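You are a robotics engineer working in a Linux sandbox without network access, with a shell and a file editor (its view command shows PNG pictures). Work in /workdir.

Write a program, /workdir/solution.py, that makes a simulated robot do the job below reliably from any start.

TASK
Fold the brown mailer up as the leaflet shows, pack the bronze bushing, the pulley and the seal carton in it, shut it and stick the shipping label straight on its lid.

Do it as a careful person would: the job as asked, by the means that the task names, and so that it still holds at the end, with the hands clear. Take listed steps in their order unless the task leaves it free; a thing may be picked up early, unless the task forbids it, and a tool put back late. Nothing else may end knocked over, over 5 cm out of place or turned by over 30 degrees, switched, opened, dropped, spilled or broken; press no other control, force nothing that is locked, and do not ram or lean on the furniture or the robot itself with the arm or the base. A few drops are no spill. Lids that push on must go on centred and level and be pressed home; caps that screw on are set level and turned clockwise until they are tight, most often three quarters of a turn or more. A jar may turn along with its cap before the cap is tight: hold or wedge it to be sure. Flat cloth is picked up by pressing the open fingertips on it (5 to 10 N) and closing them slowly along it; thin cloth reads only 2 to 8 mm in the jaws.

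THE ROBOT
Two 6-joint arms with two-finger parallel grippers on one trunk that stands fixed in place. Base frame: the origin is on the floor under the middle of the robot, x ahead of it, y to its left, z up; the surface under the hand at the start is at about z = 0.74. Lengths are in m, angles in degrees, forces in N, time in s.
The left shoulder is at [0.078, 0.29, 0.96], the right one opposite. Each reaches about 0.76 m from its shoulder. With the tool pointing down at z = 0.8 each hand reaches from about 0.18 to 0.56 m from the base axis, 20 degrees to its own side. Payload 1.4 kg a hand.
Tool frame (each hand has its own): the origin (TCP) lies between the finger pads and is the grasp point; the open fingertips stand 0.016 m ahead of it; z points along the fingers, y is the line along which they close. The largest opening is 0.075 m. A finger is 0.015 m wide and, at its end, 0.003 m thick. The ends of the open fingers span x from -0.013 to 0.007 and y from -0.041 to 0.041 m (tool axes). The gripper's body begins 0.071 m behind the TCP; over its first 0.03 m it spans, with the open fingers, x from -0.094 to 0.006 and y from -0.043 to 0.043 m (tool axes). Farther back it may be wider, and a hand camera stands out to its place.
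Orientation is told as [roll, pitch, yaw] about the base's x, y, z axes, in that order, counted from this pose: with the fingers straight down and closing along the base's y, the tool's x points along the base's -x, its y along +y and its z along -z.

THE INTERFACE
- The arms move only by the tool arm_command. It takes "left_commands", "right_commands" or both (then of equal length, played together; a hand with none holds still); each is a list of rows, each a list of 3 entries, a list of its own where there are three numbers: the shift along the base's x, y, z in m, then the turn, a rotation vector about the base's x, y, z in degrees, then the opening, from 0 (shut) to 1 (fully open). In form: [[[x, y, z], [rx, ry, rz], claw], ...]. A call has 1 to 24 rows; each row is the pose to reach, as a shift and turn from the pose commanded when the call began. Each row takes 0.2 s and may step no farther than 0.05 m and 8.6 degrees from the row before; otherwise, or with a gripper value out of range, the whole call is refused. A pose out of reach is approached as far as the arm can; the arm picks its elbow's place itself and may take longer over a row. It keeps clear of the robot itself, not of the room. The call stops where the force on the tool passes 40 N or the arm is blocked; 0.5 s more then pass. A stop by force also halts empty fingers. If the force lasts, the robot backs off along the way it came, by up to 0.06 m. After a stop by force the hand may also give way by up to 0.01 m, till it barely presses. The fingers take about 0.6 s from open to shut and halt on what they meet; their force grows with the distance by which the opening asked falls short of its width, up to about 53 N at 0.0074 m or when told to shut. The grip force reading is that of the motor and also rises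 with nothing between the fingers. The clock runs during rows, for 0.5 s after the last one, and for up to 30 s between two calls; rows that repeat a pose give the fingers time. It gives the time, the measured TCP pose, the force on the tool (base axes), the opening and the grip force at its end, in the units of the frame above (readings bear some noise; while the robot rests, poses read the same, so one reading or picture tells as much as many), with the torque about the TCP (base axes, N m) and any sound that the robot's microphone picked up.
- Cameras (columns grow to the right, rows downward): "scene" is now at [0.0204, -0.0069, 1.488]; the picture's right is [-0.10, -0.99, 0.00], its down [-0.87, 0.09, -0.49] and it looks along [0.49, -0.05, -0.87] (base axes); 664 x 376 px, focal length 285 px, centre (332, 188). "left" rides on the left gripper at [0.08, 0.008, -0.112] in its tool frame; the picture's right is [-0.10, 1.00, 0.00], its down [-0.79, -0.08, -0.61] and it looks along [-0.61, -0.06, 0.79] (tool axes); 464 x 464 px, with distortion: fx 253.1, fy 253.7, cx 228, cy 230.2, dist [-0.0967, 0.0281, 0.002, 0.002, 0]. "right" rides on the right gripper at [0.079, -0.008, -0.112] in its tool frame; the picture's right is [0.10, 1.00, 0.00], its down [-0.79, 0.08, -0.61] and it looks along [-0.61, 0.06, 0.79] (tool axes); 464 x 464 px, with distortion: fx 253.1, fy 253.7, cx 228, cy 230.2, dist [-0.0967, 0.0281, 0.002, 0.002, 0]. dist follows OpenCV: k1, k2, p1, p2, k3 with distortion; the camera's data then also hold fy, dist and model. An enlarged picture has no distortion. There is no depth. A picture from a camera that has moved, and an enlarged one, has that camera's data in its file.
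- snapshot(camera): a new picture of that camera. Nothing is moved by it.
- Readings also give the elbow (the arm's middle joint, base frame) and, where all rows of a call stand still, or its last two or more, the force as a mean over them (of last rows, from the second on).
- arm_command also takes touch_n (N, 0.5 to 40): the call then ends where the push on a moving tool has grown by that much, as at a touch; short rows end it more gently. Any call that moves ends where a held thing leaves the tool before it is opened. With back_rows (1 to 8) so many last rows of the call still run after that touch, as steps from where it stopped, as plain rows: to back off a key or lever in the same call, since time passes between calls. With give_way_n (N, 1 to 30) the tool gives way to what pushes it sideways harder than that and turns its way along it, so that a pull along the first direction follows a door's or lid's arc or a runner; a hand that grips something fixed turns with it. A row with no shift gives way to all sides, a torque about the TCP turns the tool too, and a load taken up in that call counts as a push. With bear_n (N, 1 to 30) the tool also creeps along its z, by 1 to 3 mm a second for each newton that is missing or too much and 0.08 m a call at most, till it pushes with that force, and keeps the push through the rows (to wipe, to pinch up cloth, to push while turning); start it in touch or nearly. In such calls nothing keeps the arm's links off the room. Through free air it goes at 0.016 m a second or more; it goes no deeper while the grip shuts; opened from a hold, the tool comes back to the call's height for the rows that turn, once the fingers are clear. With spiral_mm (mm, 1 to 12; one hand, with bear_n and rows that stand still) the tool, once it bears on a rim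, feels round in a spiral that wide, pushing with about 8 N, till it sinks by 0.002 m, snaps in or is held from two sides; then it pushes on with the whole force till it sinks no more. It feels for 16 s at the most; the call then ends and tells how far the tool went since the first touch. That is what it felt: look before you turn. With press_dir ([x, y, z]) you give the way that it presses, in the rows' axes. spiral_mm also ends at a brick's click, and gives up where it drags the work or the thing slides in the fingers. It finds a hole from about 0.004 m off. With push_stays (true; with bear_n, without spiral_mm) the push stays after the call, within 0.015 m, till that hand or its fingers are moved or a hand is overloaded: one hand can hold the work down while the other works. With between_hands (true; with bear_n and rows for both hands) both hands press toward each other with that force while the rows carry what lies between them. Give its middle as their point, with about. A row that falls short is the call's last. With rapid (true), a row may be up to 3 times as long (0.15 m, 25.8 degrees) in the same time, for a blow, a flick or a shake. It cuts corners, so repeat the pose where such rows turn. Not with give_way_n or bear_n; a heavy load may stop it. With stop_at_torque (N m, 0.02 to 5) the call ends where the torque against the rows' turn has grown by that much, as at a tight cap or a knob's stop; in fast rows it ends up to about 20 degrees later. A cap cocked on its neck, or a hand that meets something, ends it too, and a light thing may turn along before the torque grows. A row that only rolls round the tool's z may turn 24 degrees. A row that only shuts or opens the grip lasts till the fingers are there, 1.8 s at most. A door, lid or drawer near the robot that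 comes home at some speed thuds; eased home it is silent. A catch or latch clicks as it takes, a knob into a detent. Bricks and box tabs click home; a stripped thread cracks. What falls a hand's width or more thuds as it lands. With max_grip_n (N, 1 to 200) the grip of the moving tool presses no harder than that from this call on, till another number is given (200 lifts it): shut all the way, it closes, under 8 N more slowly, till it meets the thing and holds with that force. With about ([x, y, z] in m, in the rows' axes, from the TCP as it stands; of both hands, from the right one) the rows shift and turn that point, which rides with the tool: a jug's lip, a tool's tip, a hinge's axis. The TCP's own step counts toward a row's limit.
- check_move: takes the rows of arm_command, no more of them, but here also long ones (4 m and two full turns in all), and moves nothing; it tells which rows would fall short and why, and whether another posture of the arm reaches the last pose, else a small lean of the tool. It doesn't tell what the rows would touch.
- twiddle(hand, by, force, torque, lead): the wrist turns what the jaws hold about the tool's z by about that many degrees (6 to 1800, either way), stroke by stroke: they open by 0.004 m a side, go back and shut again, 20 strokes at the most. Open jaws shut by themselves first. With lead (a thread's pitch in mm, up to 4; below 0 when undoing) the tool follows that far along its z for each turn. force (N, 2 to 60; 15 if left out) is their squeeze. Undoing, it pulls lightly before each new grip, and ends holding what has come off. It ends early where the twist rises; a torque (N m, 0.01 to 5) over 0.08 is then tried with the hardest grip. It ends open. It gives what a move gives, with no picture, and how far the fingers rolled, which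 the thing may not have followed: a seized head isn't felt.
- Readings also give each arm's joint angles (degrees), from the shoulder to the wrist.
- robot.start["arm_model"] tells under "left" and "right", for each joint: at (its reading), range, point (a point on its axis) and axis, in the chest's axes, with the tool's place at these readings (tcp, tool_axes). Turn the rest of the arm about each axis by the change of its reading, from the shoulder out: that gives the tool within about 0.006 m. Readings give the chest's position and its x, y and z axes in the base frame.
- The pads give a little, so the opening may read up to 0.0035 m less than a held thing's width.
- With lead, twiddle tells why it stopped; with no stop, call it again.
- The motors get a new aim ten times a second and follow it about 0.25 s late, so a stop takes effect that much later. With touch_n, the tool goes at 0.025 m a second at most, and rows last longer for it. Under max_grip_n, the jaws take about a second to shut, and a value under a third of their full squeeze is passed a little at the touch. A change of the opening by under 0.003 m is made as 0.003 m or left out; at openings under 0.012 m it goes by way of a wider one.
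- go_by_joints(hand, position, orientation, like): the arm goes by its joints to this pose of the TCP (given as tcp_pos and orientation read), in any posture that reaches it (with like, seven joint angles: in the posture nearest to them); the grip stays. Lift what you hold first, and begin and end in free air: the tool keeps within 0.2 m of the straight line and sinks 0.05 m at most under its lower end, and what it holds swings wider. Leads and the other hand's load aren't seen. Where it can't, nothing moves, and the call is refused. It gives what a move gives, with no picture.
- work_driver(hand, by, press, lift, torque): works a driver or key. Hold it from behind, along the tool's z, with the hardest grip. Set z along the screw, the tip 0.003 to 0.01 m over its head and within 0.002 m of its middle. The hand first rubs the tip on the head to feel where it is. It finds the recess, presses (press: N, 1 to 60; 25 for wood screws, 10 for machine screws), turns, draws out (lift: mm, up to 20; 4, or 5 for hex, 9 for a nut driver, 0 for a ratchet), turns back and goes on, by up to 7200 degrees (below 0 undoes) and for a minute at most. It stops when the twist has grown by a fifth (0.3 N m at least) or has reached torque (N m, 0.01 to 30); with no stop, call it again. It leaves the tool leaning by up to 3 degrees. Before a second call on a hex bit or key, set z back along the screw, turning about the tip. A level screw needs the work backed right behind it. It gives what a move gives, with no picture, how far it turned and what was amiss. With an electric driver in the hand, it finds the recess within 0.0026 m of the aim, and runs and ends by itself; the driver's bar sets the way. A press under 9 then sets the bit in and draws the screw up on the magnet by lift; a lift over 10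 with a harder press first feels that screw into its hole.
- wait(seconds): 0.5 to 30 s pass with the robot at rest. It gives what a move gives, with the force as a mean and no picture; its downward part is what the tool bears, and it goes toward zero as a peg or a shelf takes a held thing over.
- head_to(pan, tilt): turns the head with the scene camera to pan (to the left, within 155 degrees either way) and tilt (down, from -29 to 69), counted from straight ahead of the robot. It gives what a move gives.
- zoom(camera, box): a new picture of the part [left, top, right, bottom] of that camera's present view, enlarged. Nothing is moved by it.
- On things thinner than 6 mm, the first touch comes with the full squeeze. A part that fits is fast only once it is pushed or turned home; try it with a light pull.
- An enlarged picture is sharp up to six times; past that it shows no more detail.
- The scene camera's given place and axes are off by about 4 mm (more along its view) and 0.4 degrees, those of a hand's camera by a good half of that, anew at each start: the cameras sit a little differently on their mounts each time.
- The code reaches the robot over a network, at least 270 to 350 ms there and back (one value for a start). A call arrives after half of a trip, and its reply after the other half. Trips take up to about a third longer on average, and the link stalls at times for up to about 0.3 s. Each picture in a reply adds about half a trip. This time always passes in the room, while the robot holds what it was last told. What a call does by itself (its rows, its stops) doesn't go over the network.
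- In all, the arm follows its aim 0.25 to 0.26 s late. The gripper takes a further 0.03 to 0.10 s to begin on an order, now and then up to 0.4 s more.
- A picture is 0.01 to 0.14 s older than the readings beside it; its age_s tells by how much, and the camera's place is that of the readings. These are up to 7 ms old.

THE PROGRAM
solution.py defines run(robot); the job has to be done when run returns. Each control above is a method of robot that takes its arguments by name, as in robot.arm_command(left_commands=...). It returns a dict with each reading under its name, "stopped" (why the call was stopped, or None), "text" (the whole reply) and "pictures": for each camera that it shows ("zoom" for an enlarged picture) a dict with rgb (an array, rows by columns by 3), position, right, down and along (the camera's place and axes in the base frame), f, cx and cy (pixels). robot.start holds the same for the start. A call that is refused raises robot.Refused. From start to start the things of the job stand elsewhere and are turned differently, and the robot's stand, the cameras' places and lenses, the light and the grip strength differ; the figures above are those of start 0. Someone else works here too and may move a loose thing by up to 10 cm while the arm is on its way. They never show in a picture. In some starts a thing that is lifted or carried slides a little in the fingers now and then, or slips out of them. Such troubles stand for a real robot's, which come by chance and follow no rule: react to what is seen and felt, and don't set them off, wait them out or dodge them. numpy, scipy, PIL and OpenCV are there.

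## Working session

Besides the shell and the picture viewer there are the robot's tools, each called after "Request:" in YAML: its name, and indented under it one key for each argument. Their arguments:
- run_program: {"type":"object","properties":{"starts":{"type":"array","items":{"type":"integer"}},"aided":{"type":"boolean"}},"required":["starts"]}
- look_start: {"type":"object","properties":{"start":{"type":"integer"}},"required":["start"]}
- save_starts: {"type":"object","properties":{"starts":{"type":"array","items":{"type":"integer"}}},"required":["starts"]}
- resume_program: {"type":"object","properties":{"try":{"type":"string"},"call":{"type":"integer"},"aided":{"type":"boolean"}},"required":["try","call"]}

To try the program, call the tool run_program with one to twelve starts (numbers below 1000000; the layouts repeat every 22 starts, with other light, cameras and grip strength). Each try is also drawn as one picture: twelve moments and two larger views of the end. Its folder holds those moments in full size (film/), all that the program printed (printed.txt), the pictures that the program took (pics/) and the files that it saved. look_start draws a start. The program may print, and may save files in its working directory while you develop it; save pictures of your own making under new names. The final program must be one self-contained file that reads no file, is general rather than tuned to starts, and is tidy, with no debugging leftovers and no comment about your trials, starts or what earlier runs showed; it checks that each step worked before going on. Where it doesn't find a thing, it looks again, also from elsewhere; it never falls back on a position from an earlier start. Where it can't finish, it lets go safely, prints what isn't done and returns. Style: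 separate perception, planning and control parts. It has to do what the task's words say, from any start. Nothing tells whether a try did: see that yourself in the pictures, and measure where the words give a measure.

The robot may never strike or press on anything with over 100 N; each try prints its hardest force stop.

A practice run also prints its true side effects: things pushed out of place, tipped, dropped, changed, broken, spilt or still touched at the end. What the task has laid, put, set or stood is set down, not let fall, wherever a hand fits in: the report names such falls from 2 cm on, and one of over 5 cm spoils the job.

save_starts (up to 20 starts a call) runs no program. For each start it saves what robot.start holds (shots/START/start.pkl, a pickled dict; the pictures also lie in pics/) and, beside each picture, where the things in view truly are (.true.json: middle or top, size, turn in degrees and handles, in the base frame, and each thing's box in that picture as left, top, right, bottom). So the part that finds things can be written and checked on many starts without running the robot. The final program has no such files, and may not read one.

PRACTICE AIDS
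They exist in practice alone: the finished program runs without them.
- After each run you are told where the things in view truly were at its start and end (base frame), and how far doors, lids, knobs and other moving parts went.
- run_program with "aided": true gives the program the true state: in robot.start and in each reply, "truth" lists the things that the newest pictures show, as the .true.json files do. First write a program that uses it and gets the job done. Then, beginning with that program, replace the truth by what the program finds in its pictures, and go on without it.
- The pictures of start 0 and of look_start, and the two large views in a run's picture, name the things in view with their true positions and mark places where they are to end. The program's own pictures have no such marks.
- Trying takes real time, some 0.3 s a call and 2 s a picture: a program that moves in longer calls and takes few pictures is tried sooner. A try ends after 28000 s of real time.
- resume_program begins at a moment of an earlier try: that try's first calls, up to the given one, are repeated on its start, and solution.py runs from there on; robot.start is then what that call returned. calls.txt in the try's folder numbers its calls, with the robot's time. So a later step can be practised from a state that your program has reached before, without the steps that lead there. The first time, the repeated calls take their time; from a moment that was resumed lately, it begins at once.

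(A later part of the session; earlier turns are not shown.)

```bash
cd /workdir && sed -n 560,760p src/70_steps.py
```

```text
        entry, = self.planner.stroke(backer, backing_touches(planned, backer, end), self.planner.swept(hand, aims[:count]))
        hands.travel(backer, entry[0])
        hands.travel(hand, coming)
        self.confirm(planned)
        hands.holder = backer
        rig.move(backer, *entry[1:-1])
        rig.approach(backer, entry[-1])
        rig.approach(hand, drawn_back(aims[0], 0.012)._replace(push=NO_PUSH))
        self.belief.expect({"lid": 78, "tuck flap": 100})
        offset = hands.follow(hand, aims[:count], limit=0.015, step=8 * MM, blocked=0.03)
        hands.retrace(backer, entry)
        hands.travel(backer, rest_aim(backer))
        hands.follow(hand, aims[count:], limit=0.015, step=8 * MM, offset=offset)
        rig.wait(1)
        hands.let_go(hand)

    def press_lid(self, hand="left"):
        planned = self.mailer
        entry, push = self.planner.stroke(hand, press_touches(planned))
        self.hands.travel(hand, entry[0])
        self.confirm(planned)
        self.rig.approach(hand, entry[-1])
        self.hands.follow(hand, push, limit=0.006, step=5 * MM)
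        self.rig.wait(2)
        self.belief.expect({"lid": 88})
        self.hands.let_go(hand)

    def label(self):
        self.achieve("turning the box for the label", self.suits_label, self.swivel)
        self.achieve("taking the label", lambda: self.label_grip is not None, self.take_label)
        self.achieve("laying the label", lambda: self.label_grip is None, self.lay_label)
        self.achieve("pressing the label on", lambda: self.label_pressed, self.dab_label)
        self.achieve("the lid", self.is_shut, self.shut_lid)
        goal = label_place(self.mailer)
        label = self.eyes.spot(LABEL, goal.place)
        if label.quality < 0.5 or abs(sin(label.yaw - goal.yaw)) > sin(6) or np.linalg.norm(label.place - goal.place) > 0.015:
            raise Failure("the label is not straight on the lid")

    def suits_label(self):
        """Whether the wrist can both take the label as the feeder offers it and lay it on the box as that stands."""
        return plan_label(self.planner, self.mailer)[0] < plan_label(self.planner, swivelled(self.mailer, 25))[0] + 8

    def swivel(self):
        planned, goal = self.mailer, swivelled(self.mailer, 25)
        entry, push = self.planner.stroke("right", swivel_touches(planned, 25))
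        self.hands.travel("right", entry[0])
        self.confirm(planned)
        self.belief.expect_place(0.015, 8, goal.origin[:2], goal.yaw)
        self.rig.move("right", *entry[1:])
        self.rig.move("right", *push, step=8 * MM, hold=2)
        self.hands.withdraw("right", goal.way(0, -0.015, 0.06))

    def take_label(self):
        """Grip a corner that stands out of the feeder and peel the label off its liner from the side."""
        rig, hands = self.rig, self.hands
        label = self.eyes.find(LABEL)
        cost, (before, take, shut, rolled, *lifts), grip = plan_label(self.planner, self.mailer)
        require_room("right", cost)
        self.planner.target = LABEL
        hands.travel("right", raised(before, 0.03), hold=3)
        self.confirm_thing("right", LABEL)
        rig.move("right", before, hold=2)
        rig.approach("right", take)
        rig.move("right", shut._replace(width=0.012), hold=1)
        hands.grip("right", 40)
        rig.move("right", rolled, spin=3, hold=2)
        hands.follow("right", lifts, step=6 * MM, blocked=0.012)
        hands.keeping = "right"
        try:
            hands.retire()
        except Failure:
            hands.recover()
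        if self.eyes.spot(LABEL, label.place, 0.03).quality > 0.6:
            hands.keeping = None
            raise Failure("the label has stayed in its feeder")
        self.label_grip = grip

    def lay_label(self):
        """Lay the label down from its far edge, hold it there and slip the fingers off."""
        rig, hands = self.rig, self.hands
        hands.travel("right", raised(laying(self.mailer, *self.label_grip)[0], 0.05))
        self.eyes.glance()
        mailer = self.mailer
        aims = laying(mailer, *self.label_grip)
        leaving = slipping_off(mailer, aims[-1])
        press = self.planner.hold("left", [mailer.at(LABEL_X + x, 22, LID_TOP) for x in (-20, -10, 0)], 6, [mailer],
                                  self.planner.swept("right", aims[-1:] + leaving))
        rig.approach("right", raised(aims[0], 8 * MM))
        hands.keeping = self.label_grip = None
        for aim in aims:
            rig.move("right", aim, step=4 * MM, hold=2, may_slip=1)
        hands.hover("left", press)
        hands.hold_down("left", press, 6)
        rig.move("right", Aim(aims[-1].tip + 4 * MM * UP), may_slip=1)
        hands.open("right", 0.012)
        rig.move("right", *leaving, step=6 * MM, hold=1)
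        hands.let_go("left")
        hands.travel("left", rest_aim("left"))

    def dab_label(self):
        planned = self.mailer
        aims = dabs(self.planner, planned)
        self.hands.hover("left", aims[0])
        self.confirm(planned)
        for aim in aims:
            self.rig.move("left", raised(aim, 0.012))
            self.rig.move("left", aim, Aim(push=-5 * UP), Aim(push=-5 * UP), Aim(push=-5 * UP), Aim(), raised(aim, 0.012), step=6 * MM)
        self.label_pressed = True
        self.hands.let_go("left")


def run(robot):
    job = Job(robot)
    steps = job.steps()
    for number, (_, step) in enumerate(steps):
        try:
            step()
        except Failure as trouble:
            job.hands.keeping = None
            job.hands.recover()
            print(f"Stopped: {trouble}. Not done: {', '.join(name for name, _ in steps[number:])}.")
            return
    print("The mailer is folded, packed, shut and labelled.")
```

```bash
cd /workdir && cat dev/pm.py; sed -n 1,400p runs/128_start643/calls.txt | head -3; grep -n "" runs/128_start643/calls.txt | sed -n 880,950p | cut -c1-260
```

```text
"pm.py RUN_startN FROM TO [cols W]: montage of the program's pictures"
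import sys,glob,os
from PIL import Image,ImageDraw
d=glob.glob('/workdir/runs/%s*'%sys.argv[1])[0]; a,b=map(int,sys.argv[2:4]); C=int(sys.argv[4]) if len(sys.argv)>4 else 3; W=int(sys.argv[5]) if len(sys.argv)>5 else 520
n=lambda f:int(os.path.basename(f).split('_')[0])
fs=[f for f in sorted(glob.glob(d+'/pics/*.png'),key=n) if a<=n(f)<=b]; H=W*376//664
m=Image.new('RGB',(W*C,H*((len(fs)+C-1)//C)))
for k,f in enumerate(fs):
    im=Image.open(f).convert('RGB'); im.thumbnail((W,H)); ImageDraw.Draw(im).text((3,3),str(n(f)),fill='yellow'); m.paste(im,(k%C*W,k//C*H))
m.save('/workdir/tmp/a.png'); print([n(f) for f in fs])
1 2.3 s arm_command
2 3.7 s head_to
3 4.0 s snapshot
880:880 2007.7 s wait
881:881 2008.8 s go_by_joints
882:882 2009.2 s zoom
883:883 2011.0 s zoom
884:884 2011.6 s zoom
885:885 2012.2 s zoom
886:886 2012.8 s zoom
887:887 2013.3 s zoom
888:888 2013.9 s zoom
889:889 2014.4 s zoom
890:890 2016.3 s head_to
891:891 2016.6 s snapshot
892:892 2017.1 s zoom
893:893 2017.6 s zoom
894:894 2018.2 s zoom
895:895 2018.8 s zoom
896:896 2019.3 s zoom
897:897 2019.8 s zoom
898:898 2021.7 s head_to
899:899 2022.1 s snapshot
900:900 2023.9 s arm_command
901:901 2025.3 s wait
902:902 2026.4 s go_by_joints
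903:903 2027.9 s arm_command
904:904 2029.3 s wait
905:905 2030.4 s go_by_joints
906:906 2030.7 s zoom
907:907 2033.7 s arm_command
908:908 2035.1 s wait
909:909 2036.1 s go_by_joints
910:910 2037.6 s arm_command
911:911 2038.9 s wait
912:912 2039.9 s go_by_joints
```

```bash
cd /workdir && grep -n "def plan_label" -B75 -A45 src/*.py | cut -d- -f3- | cut -c1-200
```

```text
    return (sighting.at(shape[shape[:, 2] > 0.01]) - mailer.origin) @ mailer.axes / MM


def is_inside(mailer, sighting):
    return (np.abs((sighting.place - mailer.origin) @ mailer.axes)[:2] < [0.08, 0.045]).all()


def way_from_flaps(mailer, name, sighting):
    """How far a part in the box has to go, in mm of the box's frame, to be out of the way of the lid's flaps."""
    (left, front, _), (right, _, _) = (end(outline_in(mailer, name, sighting), axis=0) for end in (np.min, np.max))
    return np.array([max(-CLEAR_X - left, 0) + min(CLEAR_X - right, 0), max(CLEAR_Y - front, 0), 0])


def slots_for(belief, name):
    """Places in the box for a part: the carton in the middle, the round ones half way between it and the wings."""
    mailer, x = belief.mailer(), -5.0
    if name != CARTON:
        sign = 1 if name == PULLEY else -1
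        edge = (sign * outline_in(mailer, CARTON, belief.things[CARTON])[:, 0]).max()
        x = sign * min((edge + CLEAR_X) / 2, CLEAR_X - 5 - radius_of(name) / MM)
    return [mailer.at(x, y, 2.8) for y in (0, 5, 10, 15)]


def sliding_touches(mailer, sighting, way):
    """Entry and stroke of a fingertip that presses on a part in the box and draws it some way."""
    top = sighting.place + 0.017 * UP
    shift = mailer.way(*(way + 8 * unit(way))) * MM
    return [coming_to(Touch(top + 0.008 * UP, [mailer], -UP)), [Touch(top + share * shift, [mailer], -UP, 3.0) for share in (0, 0, 1)]]


LID_TOP = 66.0
LABEL_X = 20.0  # the label's middle lies so far to the right on the lid
LABEL_STRIP = 70 / 3  # the label bends in about so many mm
LABEL_CORNER = 27.0  # it is held so far off its middle line, on the side toward which the fingers widen


def label_grip(label, along, free, skew, lean, camera):
    """The grip on a label's near corner when a line across it lies flat and some length of it rises to the fingertips."""
    slope = turn(UP, label.yaw) @ turn((1, 0, 0), lean - 90)
    axes = tool_axes(slope @ [sin(skew), cos(skew), 0], camera * slope @ [cos(skew), -sin(skew), 0])
    return Aim(label.at((-camera * LABEL_CORNER * MM, along * MM, 0)) - free * MM * slope[:, 1], axes, 0.03)


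def peeling(label, skew, lean, camera):
    """Aims that take the corner standing out of the feeder, shut on it, roll it up from the side and lift the label off."""
    take = label_grip(label, -22, 0, skew, lean, camera)
    shut = label_grip(label, LABEL_STRIP - 35, 10, skew, lean, camera)._replace(width=0.0)
    pivot, roll = label.at((-camera * 13 * MM, 0, 0)), turn(turn(UP, label.yaw)[:, 1], camera * 22)
    rolled = Aim(pivot + roll @ (shut.tip - pivot), roll @ shut.axes, 0.0)
    return [drawn_back(take, 0.035), take, shut, rolled, raised(rolled, 0.014), raised(rolled, 0.028), raised(shut, 0.07)]


def label_place(mailer):
    return Sighting(mailer.at(LABEL_X, 0, LID_TOP), mailer.yaw, 1.0)


def laying(mailer, skew, lean, camera):
    """Aims that lay the label on the lid from its far edge on."""
    return [label_grip(label_place(mailer), 35 - n * LABEL_STRIP, 57 - n * LABEL_STRIP, skew, lean, camera)._replace(width=0.0)
            for n in range(3)]


def slipping_off(mailer, last):
    """Aims that draw the opened fingers off the laid label's near edge."""
    return [last._replace(tip=last.tip + mailer.way(*way), width=0.012) for way in ((0, -0.03, 0.016), (0.03, -0.03, 0.04))]


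def dabs(planner, mailer):
    """Aims with which the left fingertips press the label on all over."""
    places = [mailer.at(LABEL_X + x, y, LID_TOP)
              for x, y in ((0, 0), (24, 22), (24, -2), (24, -25), (0, -25), (-24, -25), (-24, -2), (-24, 22))]
    axes = planner.hold("left", places[1:2], 5, [mailer], None).axes
    return [Aim(tips_for(Touch(place, None, -UP), axes), axes, 0.0) for place in places]


src/64_folds.py:573:def plan_label(planner, mailer):
    """The cost of the best way with the label, the aims that peel it off its feeder, and the skew, lean and camera side for laying it."""
    label, options, leans = planner.belief.things[LABEL], [], np.array([45, 52, 60])
    planner.target = LABEL
    for skew, camera in itertools.product((0, -8, 8, -16, 16, -24, 24), (1, -1)):
        takes = [peeling(label, skew, lean, camera) for lean in leans]
        take_cost, take = planner.choose("right", takes, [[mailer]] * len(takes[0]), None, (leans - 45) / 10)
        lays = [[raised(aim, 6 * MM) for aim in laying(mailer, skew, lean, camera)] for lean in leans]
        lays = [aims + slipping_off(mailer, aims[-1]) for aims in lays]
        lay_cost, lay = planner.choose("right", lays, [[mailer]] * 5, None, np.abs(leans - 52) / 10)
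        options.append((min(take_cost + lay_cost + (skew / 12) ** 2, 1000), takes[take], (skew, leans[lay], camera)))
    planner.target = None
    return min(options, key=lambda option: option[0])


def swivelled(mailer, degrees):
    """The shut box after a push near the right end of its front wall."""
    pivot = mailer.at(-35, 0, 0)
    return mailer.moved((pivot + turn(UP, degrees) @ (mailer.origin - pivot))[:2], mailer.yaw + degrees)


def swivel_touches(mailer, degrees):
    """Entry and push that turn the shut box to the left."""

    def touch(angle, gap=0.0):
        shape = swivelled(mailer, angle)
        return Touch(shape.at(72, -BOTTOM_Y - 3 - gap, 35), [shape], shape.way(0, 1, 0))

    return [coming_to(touch(0, 14)), [touch(angle) for angle in np.linspace(0, degrees, 4)]]
```

```bash
cd /workdir && sed -n 905,945p runs/128_start643/calls.txt | tr '\n' ';'; ls runs/128_start643 runs/128_start643/film; python3 dev/pm.py 128_start643 891 939 4 400
```

```text
905 2030.4 s go_by_joints;906 2030.7 s zoom;907 2033.7 s arm_command;908 2035.1 s wait;909 2036.1 s go_by_joints;910 2037.6 s arm_command;911 2038.9 s wait;912 2039.9 s go_by_joints;runs/128_start643:
calls.txt
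film
film.png
pics
printed.txt
solution.py

runs/128_start643/film:
00_0s.png
01_53s.png
02_154s.png
03_246s.png
04_390s.png
05_773s.png
06_955s.png
07_1319s.png
08_1629s.png
09_1952s.png
10_2017s.png
11_2040s.png
[891, 898, 899, 900, 901, 902, 903, 904, 905, 907, 908, 909, 910, 911, 912, 913, 915, 922, 923, 924, 925, 926, 927, 928, 929, 931, 932, 933, 934, 935, 936, 937, 939]
```

View /workdir/tmp/a.png

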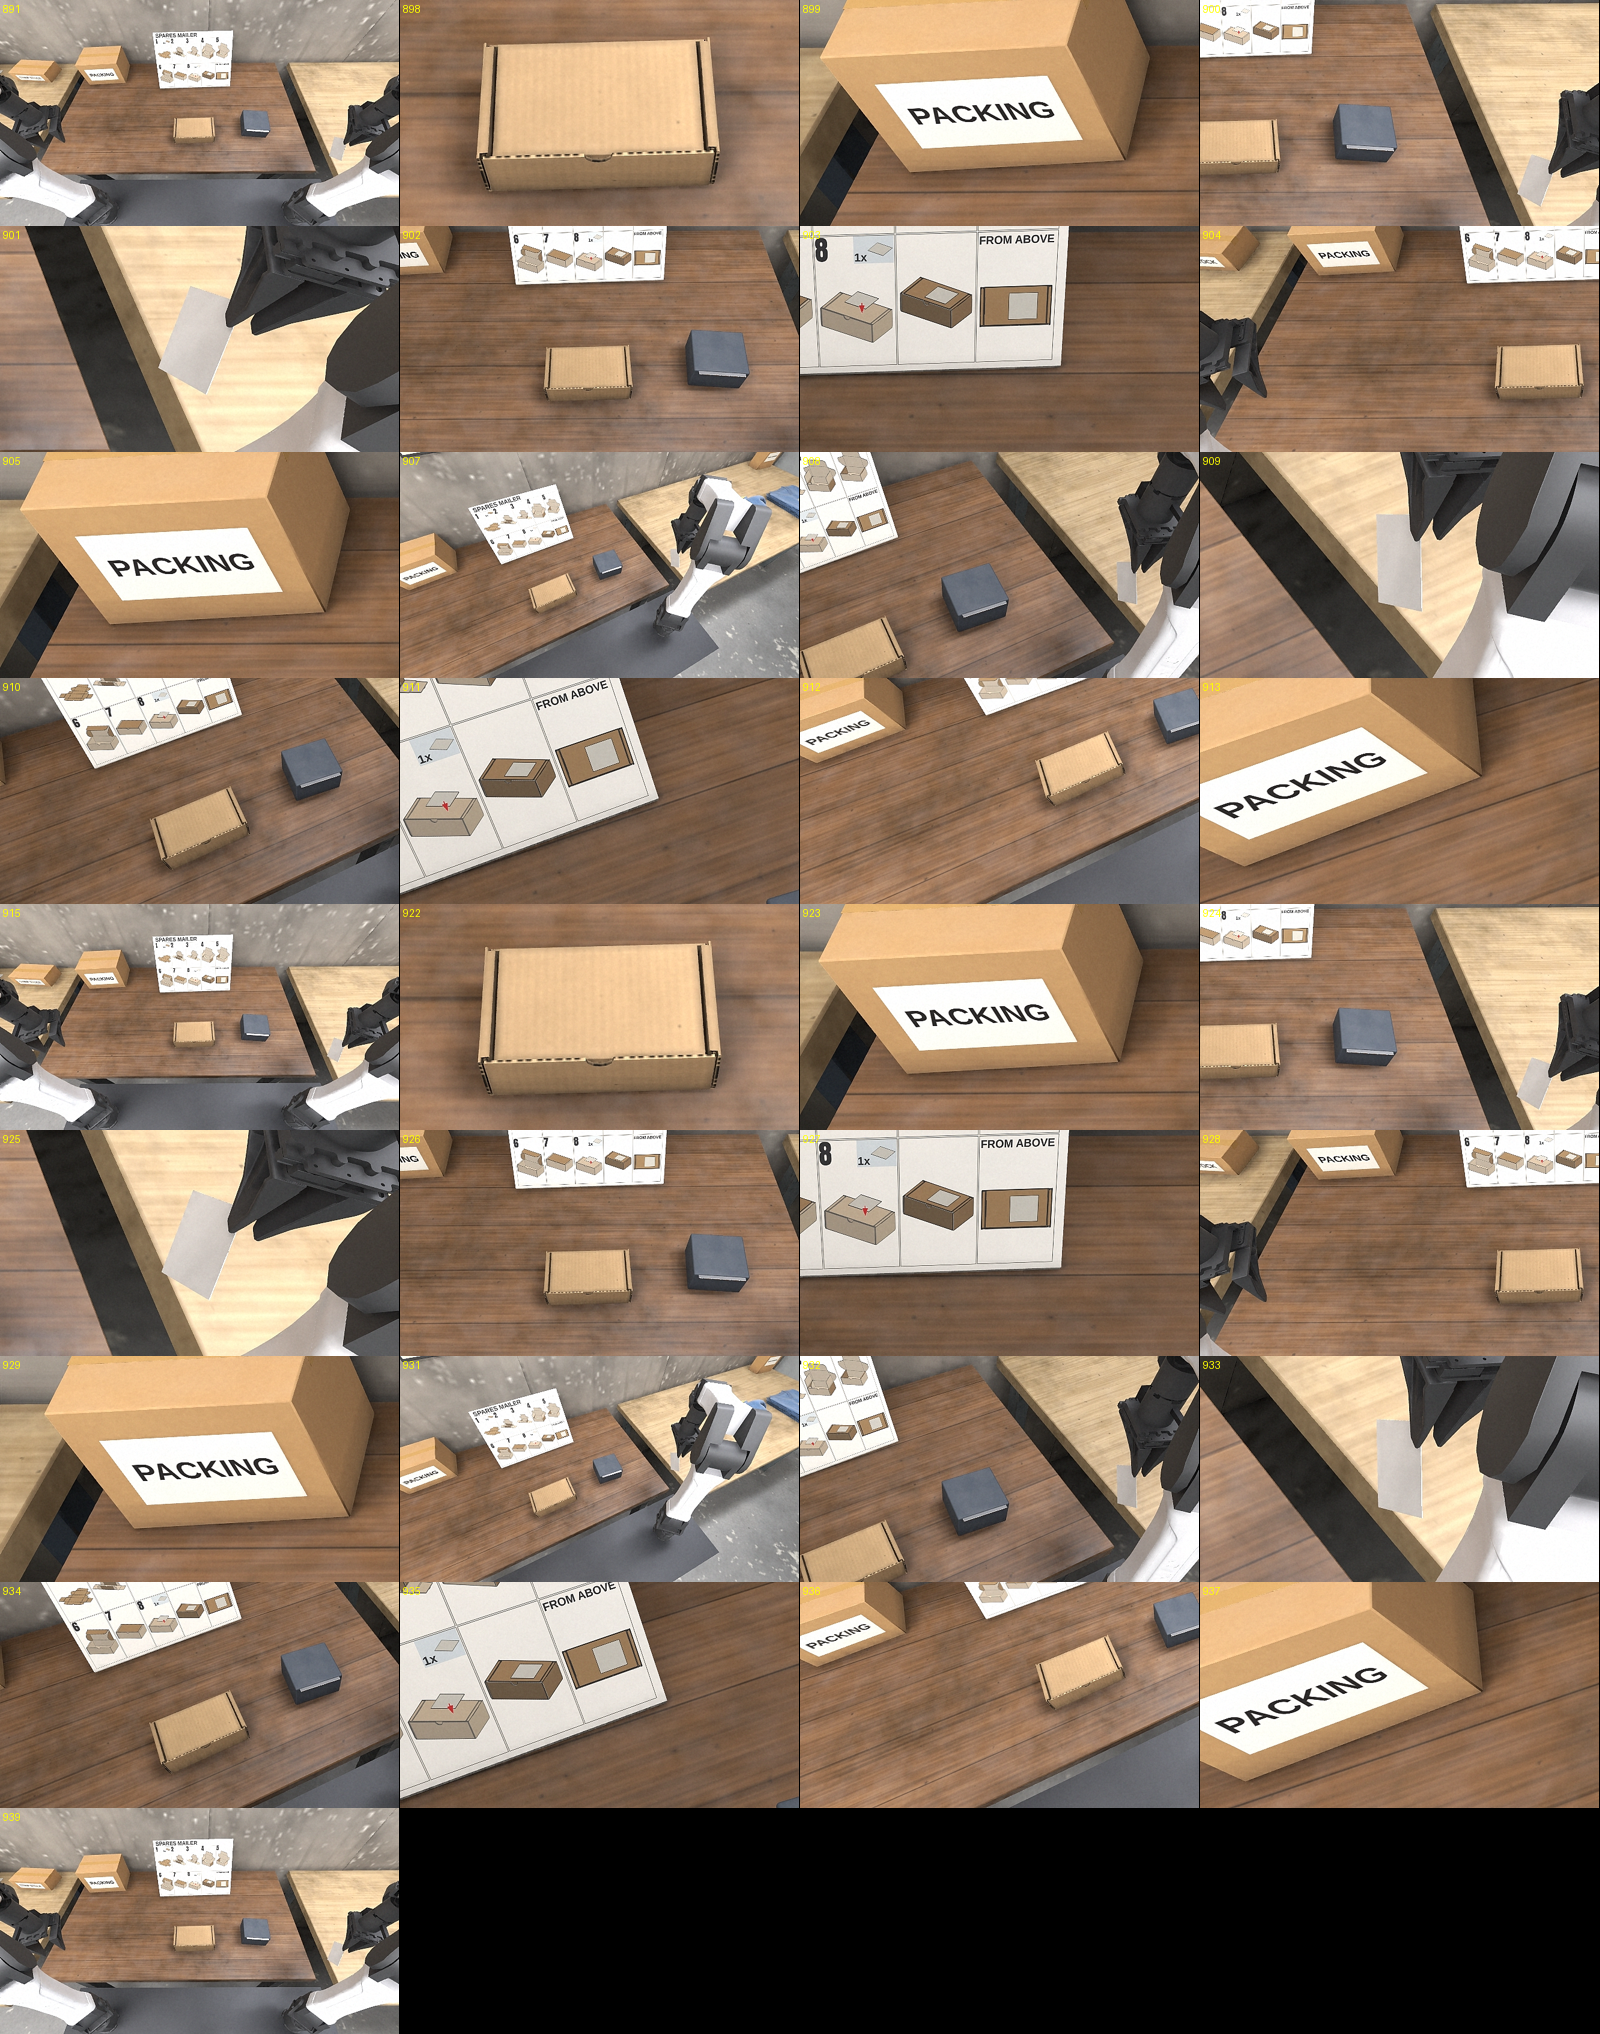

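```bash
cd /workdir && sed -n 770,840p runs/128_start643/calls.txt | tr '\n' ';'; python3 dev/pm.py 128_start643 830 890 4 400
```

```text
770 1862.7 s arm_command;771 1864.4 s arm_command;772 1867.2 s arm_command;773 1868.6 s arm_command;774 1874.9 s arm_command;775 1878.8 s arm_command;776 1880.4 s arm_command;777 1881.9 s arm_command;778 1883.6 s arm_command;779 1885.6 s arm_command;780 1887.6 s arm_command;781 1889.1 s arm_command;782 1891.3 s arm_command;783 1892.9 s arm_command;784 1894.4 s arm_command;785 1896.3 s arm_command;786 1897.8 s arm_command;787 1899.1 s arm_command;788 1900.3 s arm_command;789 1902.2 s wait;790 1904.7 s arm_command;791 1910.3 s arm_command;792 1910.7 s zoom;793 1913.3 s zoom;794 1919.4 s arm_command;795 1919.8 s snapshot;796 1921.7 s arm_command;797 1922.8 s arm_command;798 1924.6 s arm_command;799 1925.8 s arm_command;800 1927.1 s arm_command;801 1929.2 s arm_command;802 1930.9 s arm_command;803 1933.0 s arm_command;804 1934.4 s arm_command;805 1935.8 s wait;806 1936.9 s go_by_joints;807 1942.0 s arm_command;808 1943.3 s wait;809 1944.4 s go_by_joints;810 1944.8 s zoom;811 1946.5 s zoom;812 1947.0 s zoom;813 1947.5 s zoom;814 1948.1 s zoom;815 1948.6 s zoom;816 1949.2 s zoom;817 1949.7 s zoom;818 1951.5 s head_to;819 1951.9 s snapshot;820 1952.4 s zoom;821 1953.0 s zoom;822 1953.5 s zoom;823 1954.0 s zoom;824 1954.5 s zoom;825 1955.1 s zoom;826 1956.9 s head_to;827 1957.3 s snapshot;828 1959.2 s arm_command;829 1960.6 s wait;830 1961.6 s go_by_joints;831 1963.1 s arm_command;832 1964.5 s wait;833 1965.5 s go_by_joints;834 1965.9 s zoom;835 1967.6 s zoom;836 1968.0 s zoom;837 1968.6 s zoom;838 1969.2 s zoom;839 1969.7 s zoom;840 1970.2 s zoom;[856, 857, 859, 874, 875, 876, 877, 878, 879, 880, 881, 883, 884, 885, 886, 887, 888, 889]
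```

View /workdir/tmp/a.png

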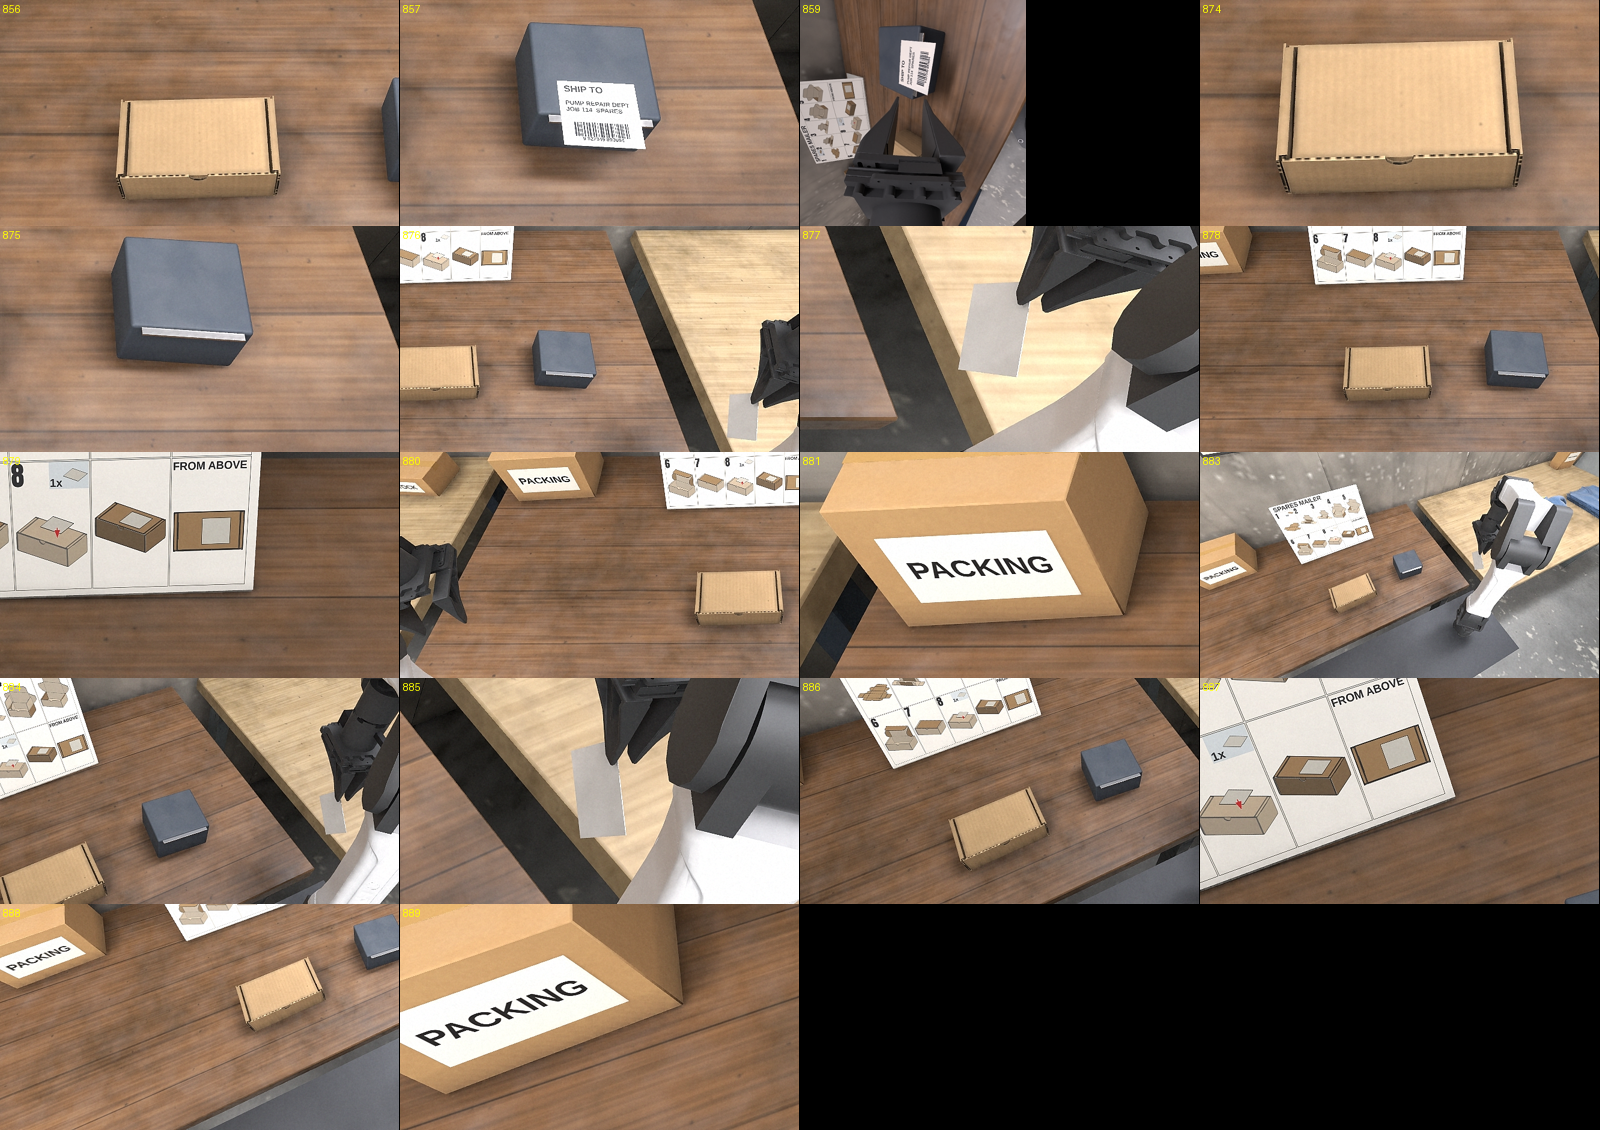

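```bash
cd /workdir && ls runs/128_start640/pics/*.png | sed 's/.*\///' | sort -n | tail -32 | tr '\n' ' '; echo; sed -n 470,545p runs/128_start640/calls.txt | tr '\n' ';'; ls runs/128_start640/film; python3 dev/pm.py 128_start640 440 600 4 400
```

```text
344_zoom.png 347_zoom.png 363_zoom.png 365_zoom.png 368_zoom.png 383_zoom.png 386_zoom.png 390_zoom.png 407_zoom.png 410_zoom.png 413_zoom.png 432_zoom.png 434_zoom.png 437_zoom.png 459_zoom.png 461_zoom.png 464_zoom.png 481_zoom.png 483_zoom.png 491_zoom.png 494_zoom.png 506_zoom.png 508_zoom.png 511_zoom.png 542_zoom.png 544_zoom.png 547_zoom.png 571_zoom.png 573_zoom.png 583_zoom.png 584_zoom.png 591_zoom.png 
470 1164.8 s arm_command;471 1166.1 s arm_command;472 1167.5 s arm_command;473 1169.1 s arm_command;474 1170.8 s arm_command;475 1172.2 s arm_command;476 1174.4 s arm_command;477 1176.7 s arm_command;478 1178.6 s arm_command;479 1180.7 s arm_command;480 1182.8 s arm_command;481 1187.9 s arm_command;482 1189.3 s wait;483 1190.4 s go_by_joints;484 1194.5 s arm_command;485 1195.8 s wait;486 1196.8 s go_by_joints;487 1197.2 s zoom;488 1207.2 s arm_command;489 1207.6 s zoom;490 1209.7 s arm_command;491 1211.9 s arm_command;492 1212.4 s zoom;493 1218.4 s arm_command;494 1219.6 s arm_command;495 1221.0 s arm_command;496 1222.9 s arm_command;497 1224.1 s arm_command;498 1225.4 s arm_command;499 1230.3 s arm_command;500 1232.5 s arm_command;501 1234.6 s arm_command;502 1235.8 s arm_command;503 1238.5 s arm_command;504 1239.9 s arm_command;505 1241.7 s arm_command;506 1243.5 s arm_command;507 1246.8 s arm_command;508 1248.6 s arm_command;509 1250.7 s arm_command;510 1252.4 s arm_command;511 1254.1 s arm_command;512 1256.9 s arm_command;513 1261.6 s arm_command;514 1266.3 s arm_command;515 1266.6 s zoom;516 1272.6 s arm_command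;517 1273.0 s zoom;518 1275.1 s arm_command;519 1276.3 s arm_command;520 1278.9 s arm_command;521 1286.4 s arm_command;522 1288.8 s arm_command;523 1290.2 s arm_command;524 1293.5 s arm_command;525 1296.4 s arm_command;526 1296.7 s zoom;527 1299.5 s zoom;528 1303.8 s arm_command;529 1305.1 s wait;530 1306.2 s go_by_joints;531 1307.6 s arm_command;532 1309.0 s wait;533 1310.0 s go_by_joints;534 1310.3 s zoom;535 1314.3 s arm_command;536 1315.7 s wait;537 1316.7 s go_by_joints;538 1318.2 s arm_command;539 1319.5 s wait;540 1320.5 s go_by_joints;00_0s.png
01_38s.png
02_91s.png
03_154s.png
04_219s.png
05_316s.png
06_436s.png
07_608s.png
08_793s.png
09_986s.png
10_1157s.png
11_1321s.png
[459, 461, 464, 481, 483, 491, 494, 506, 508, 511, 542, 544, 547, 571, 573, 583, 584, 591]
```

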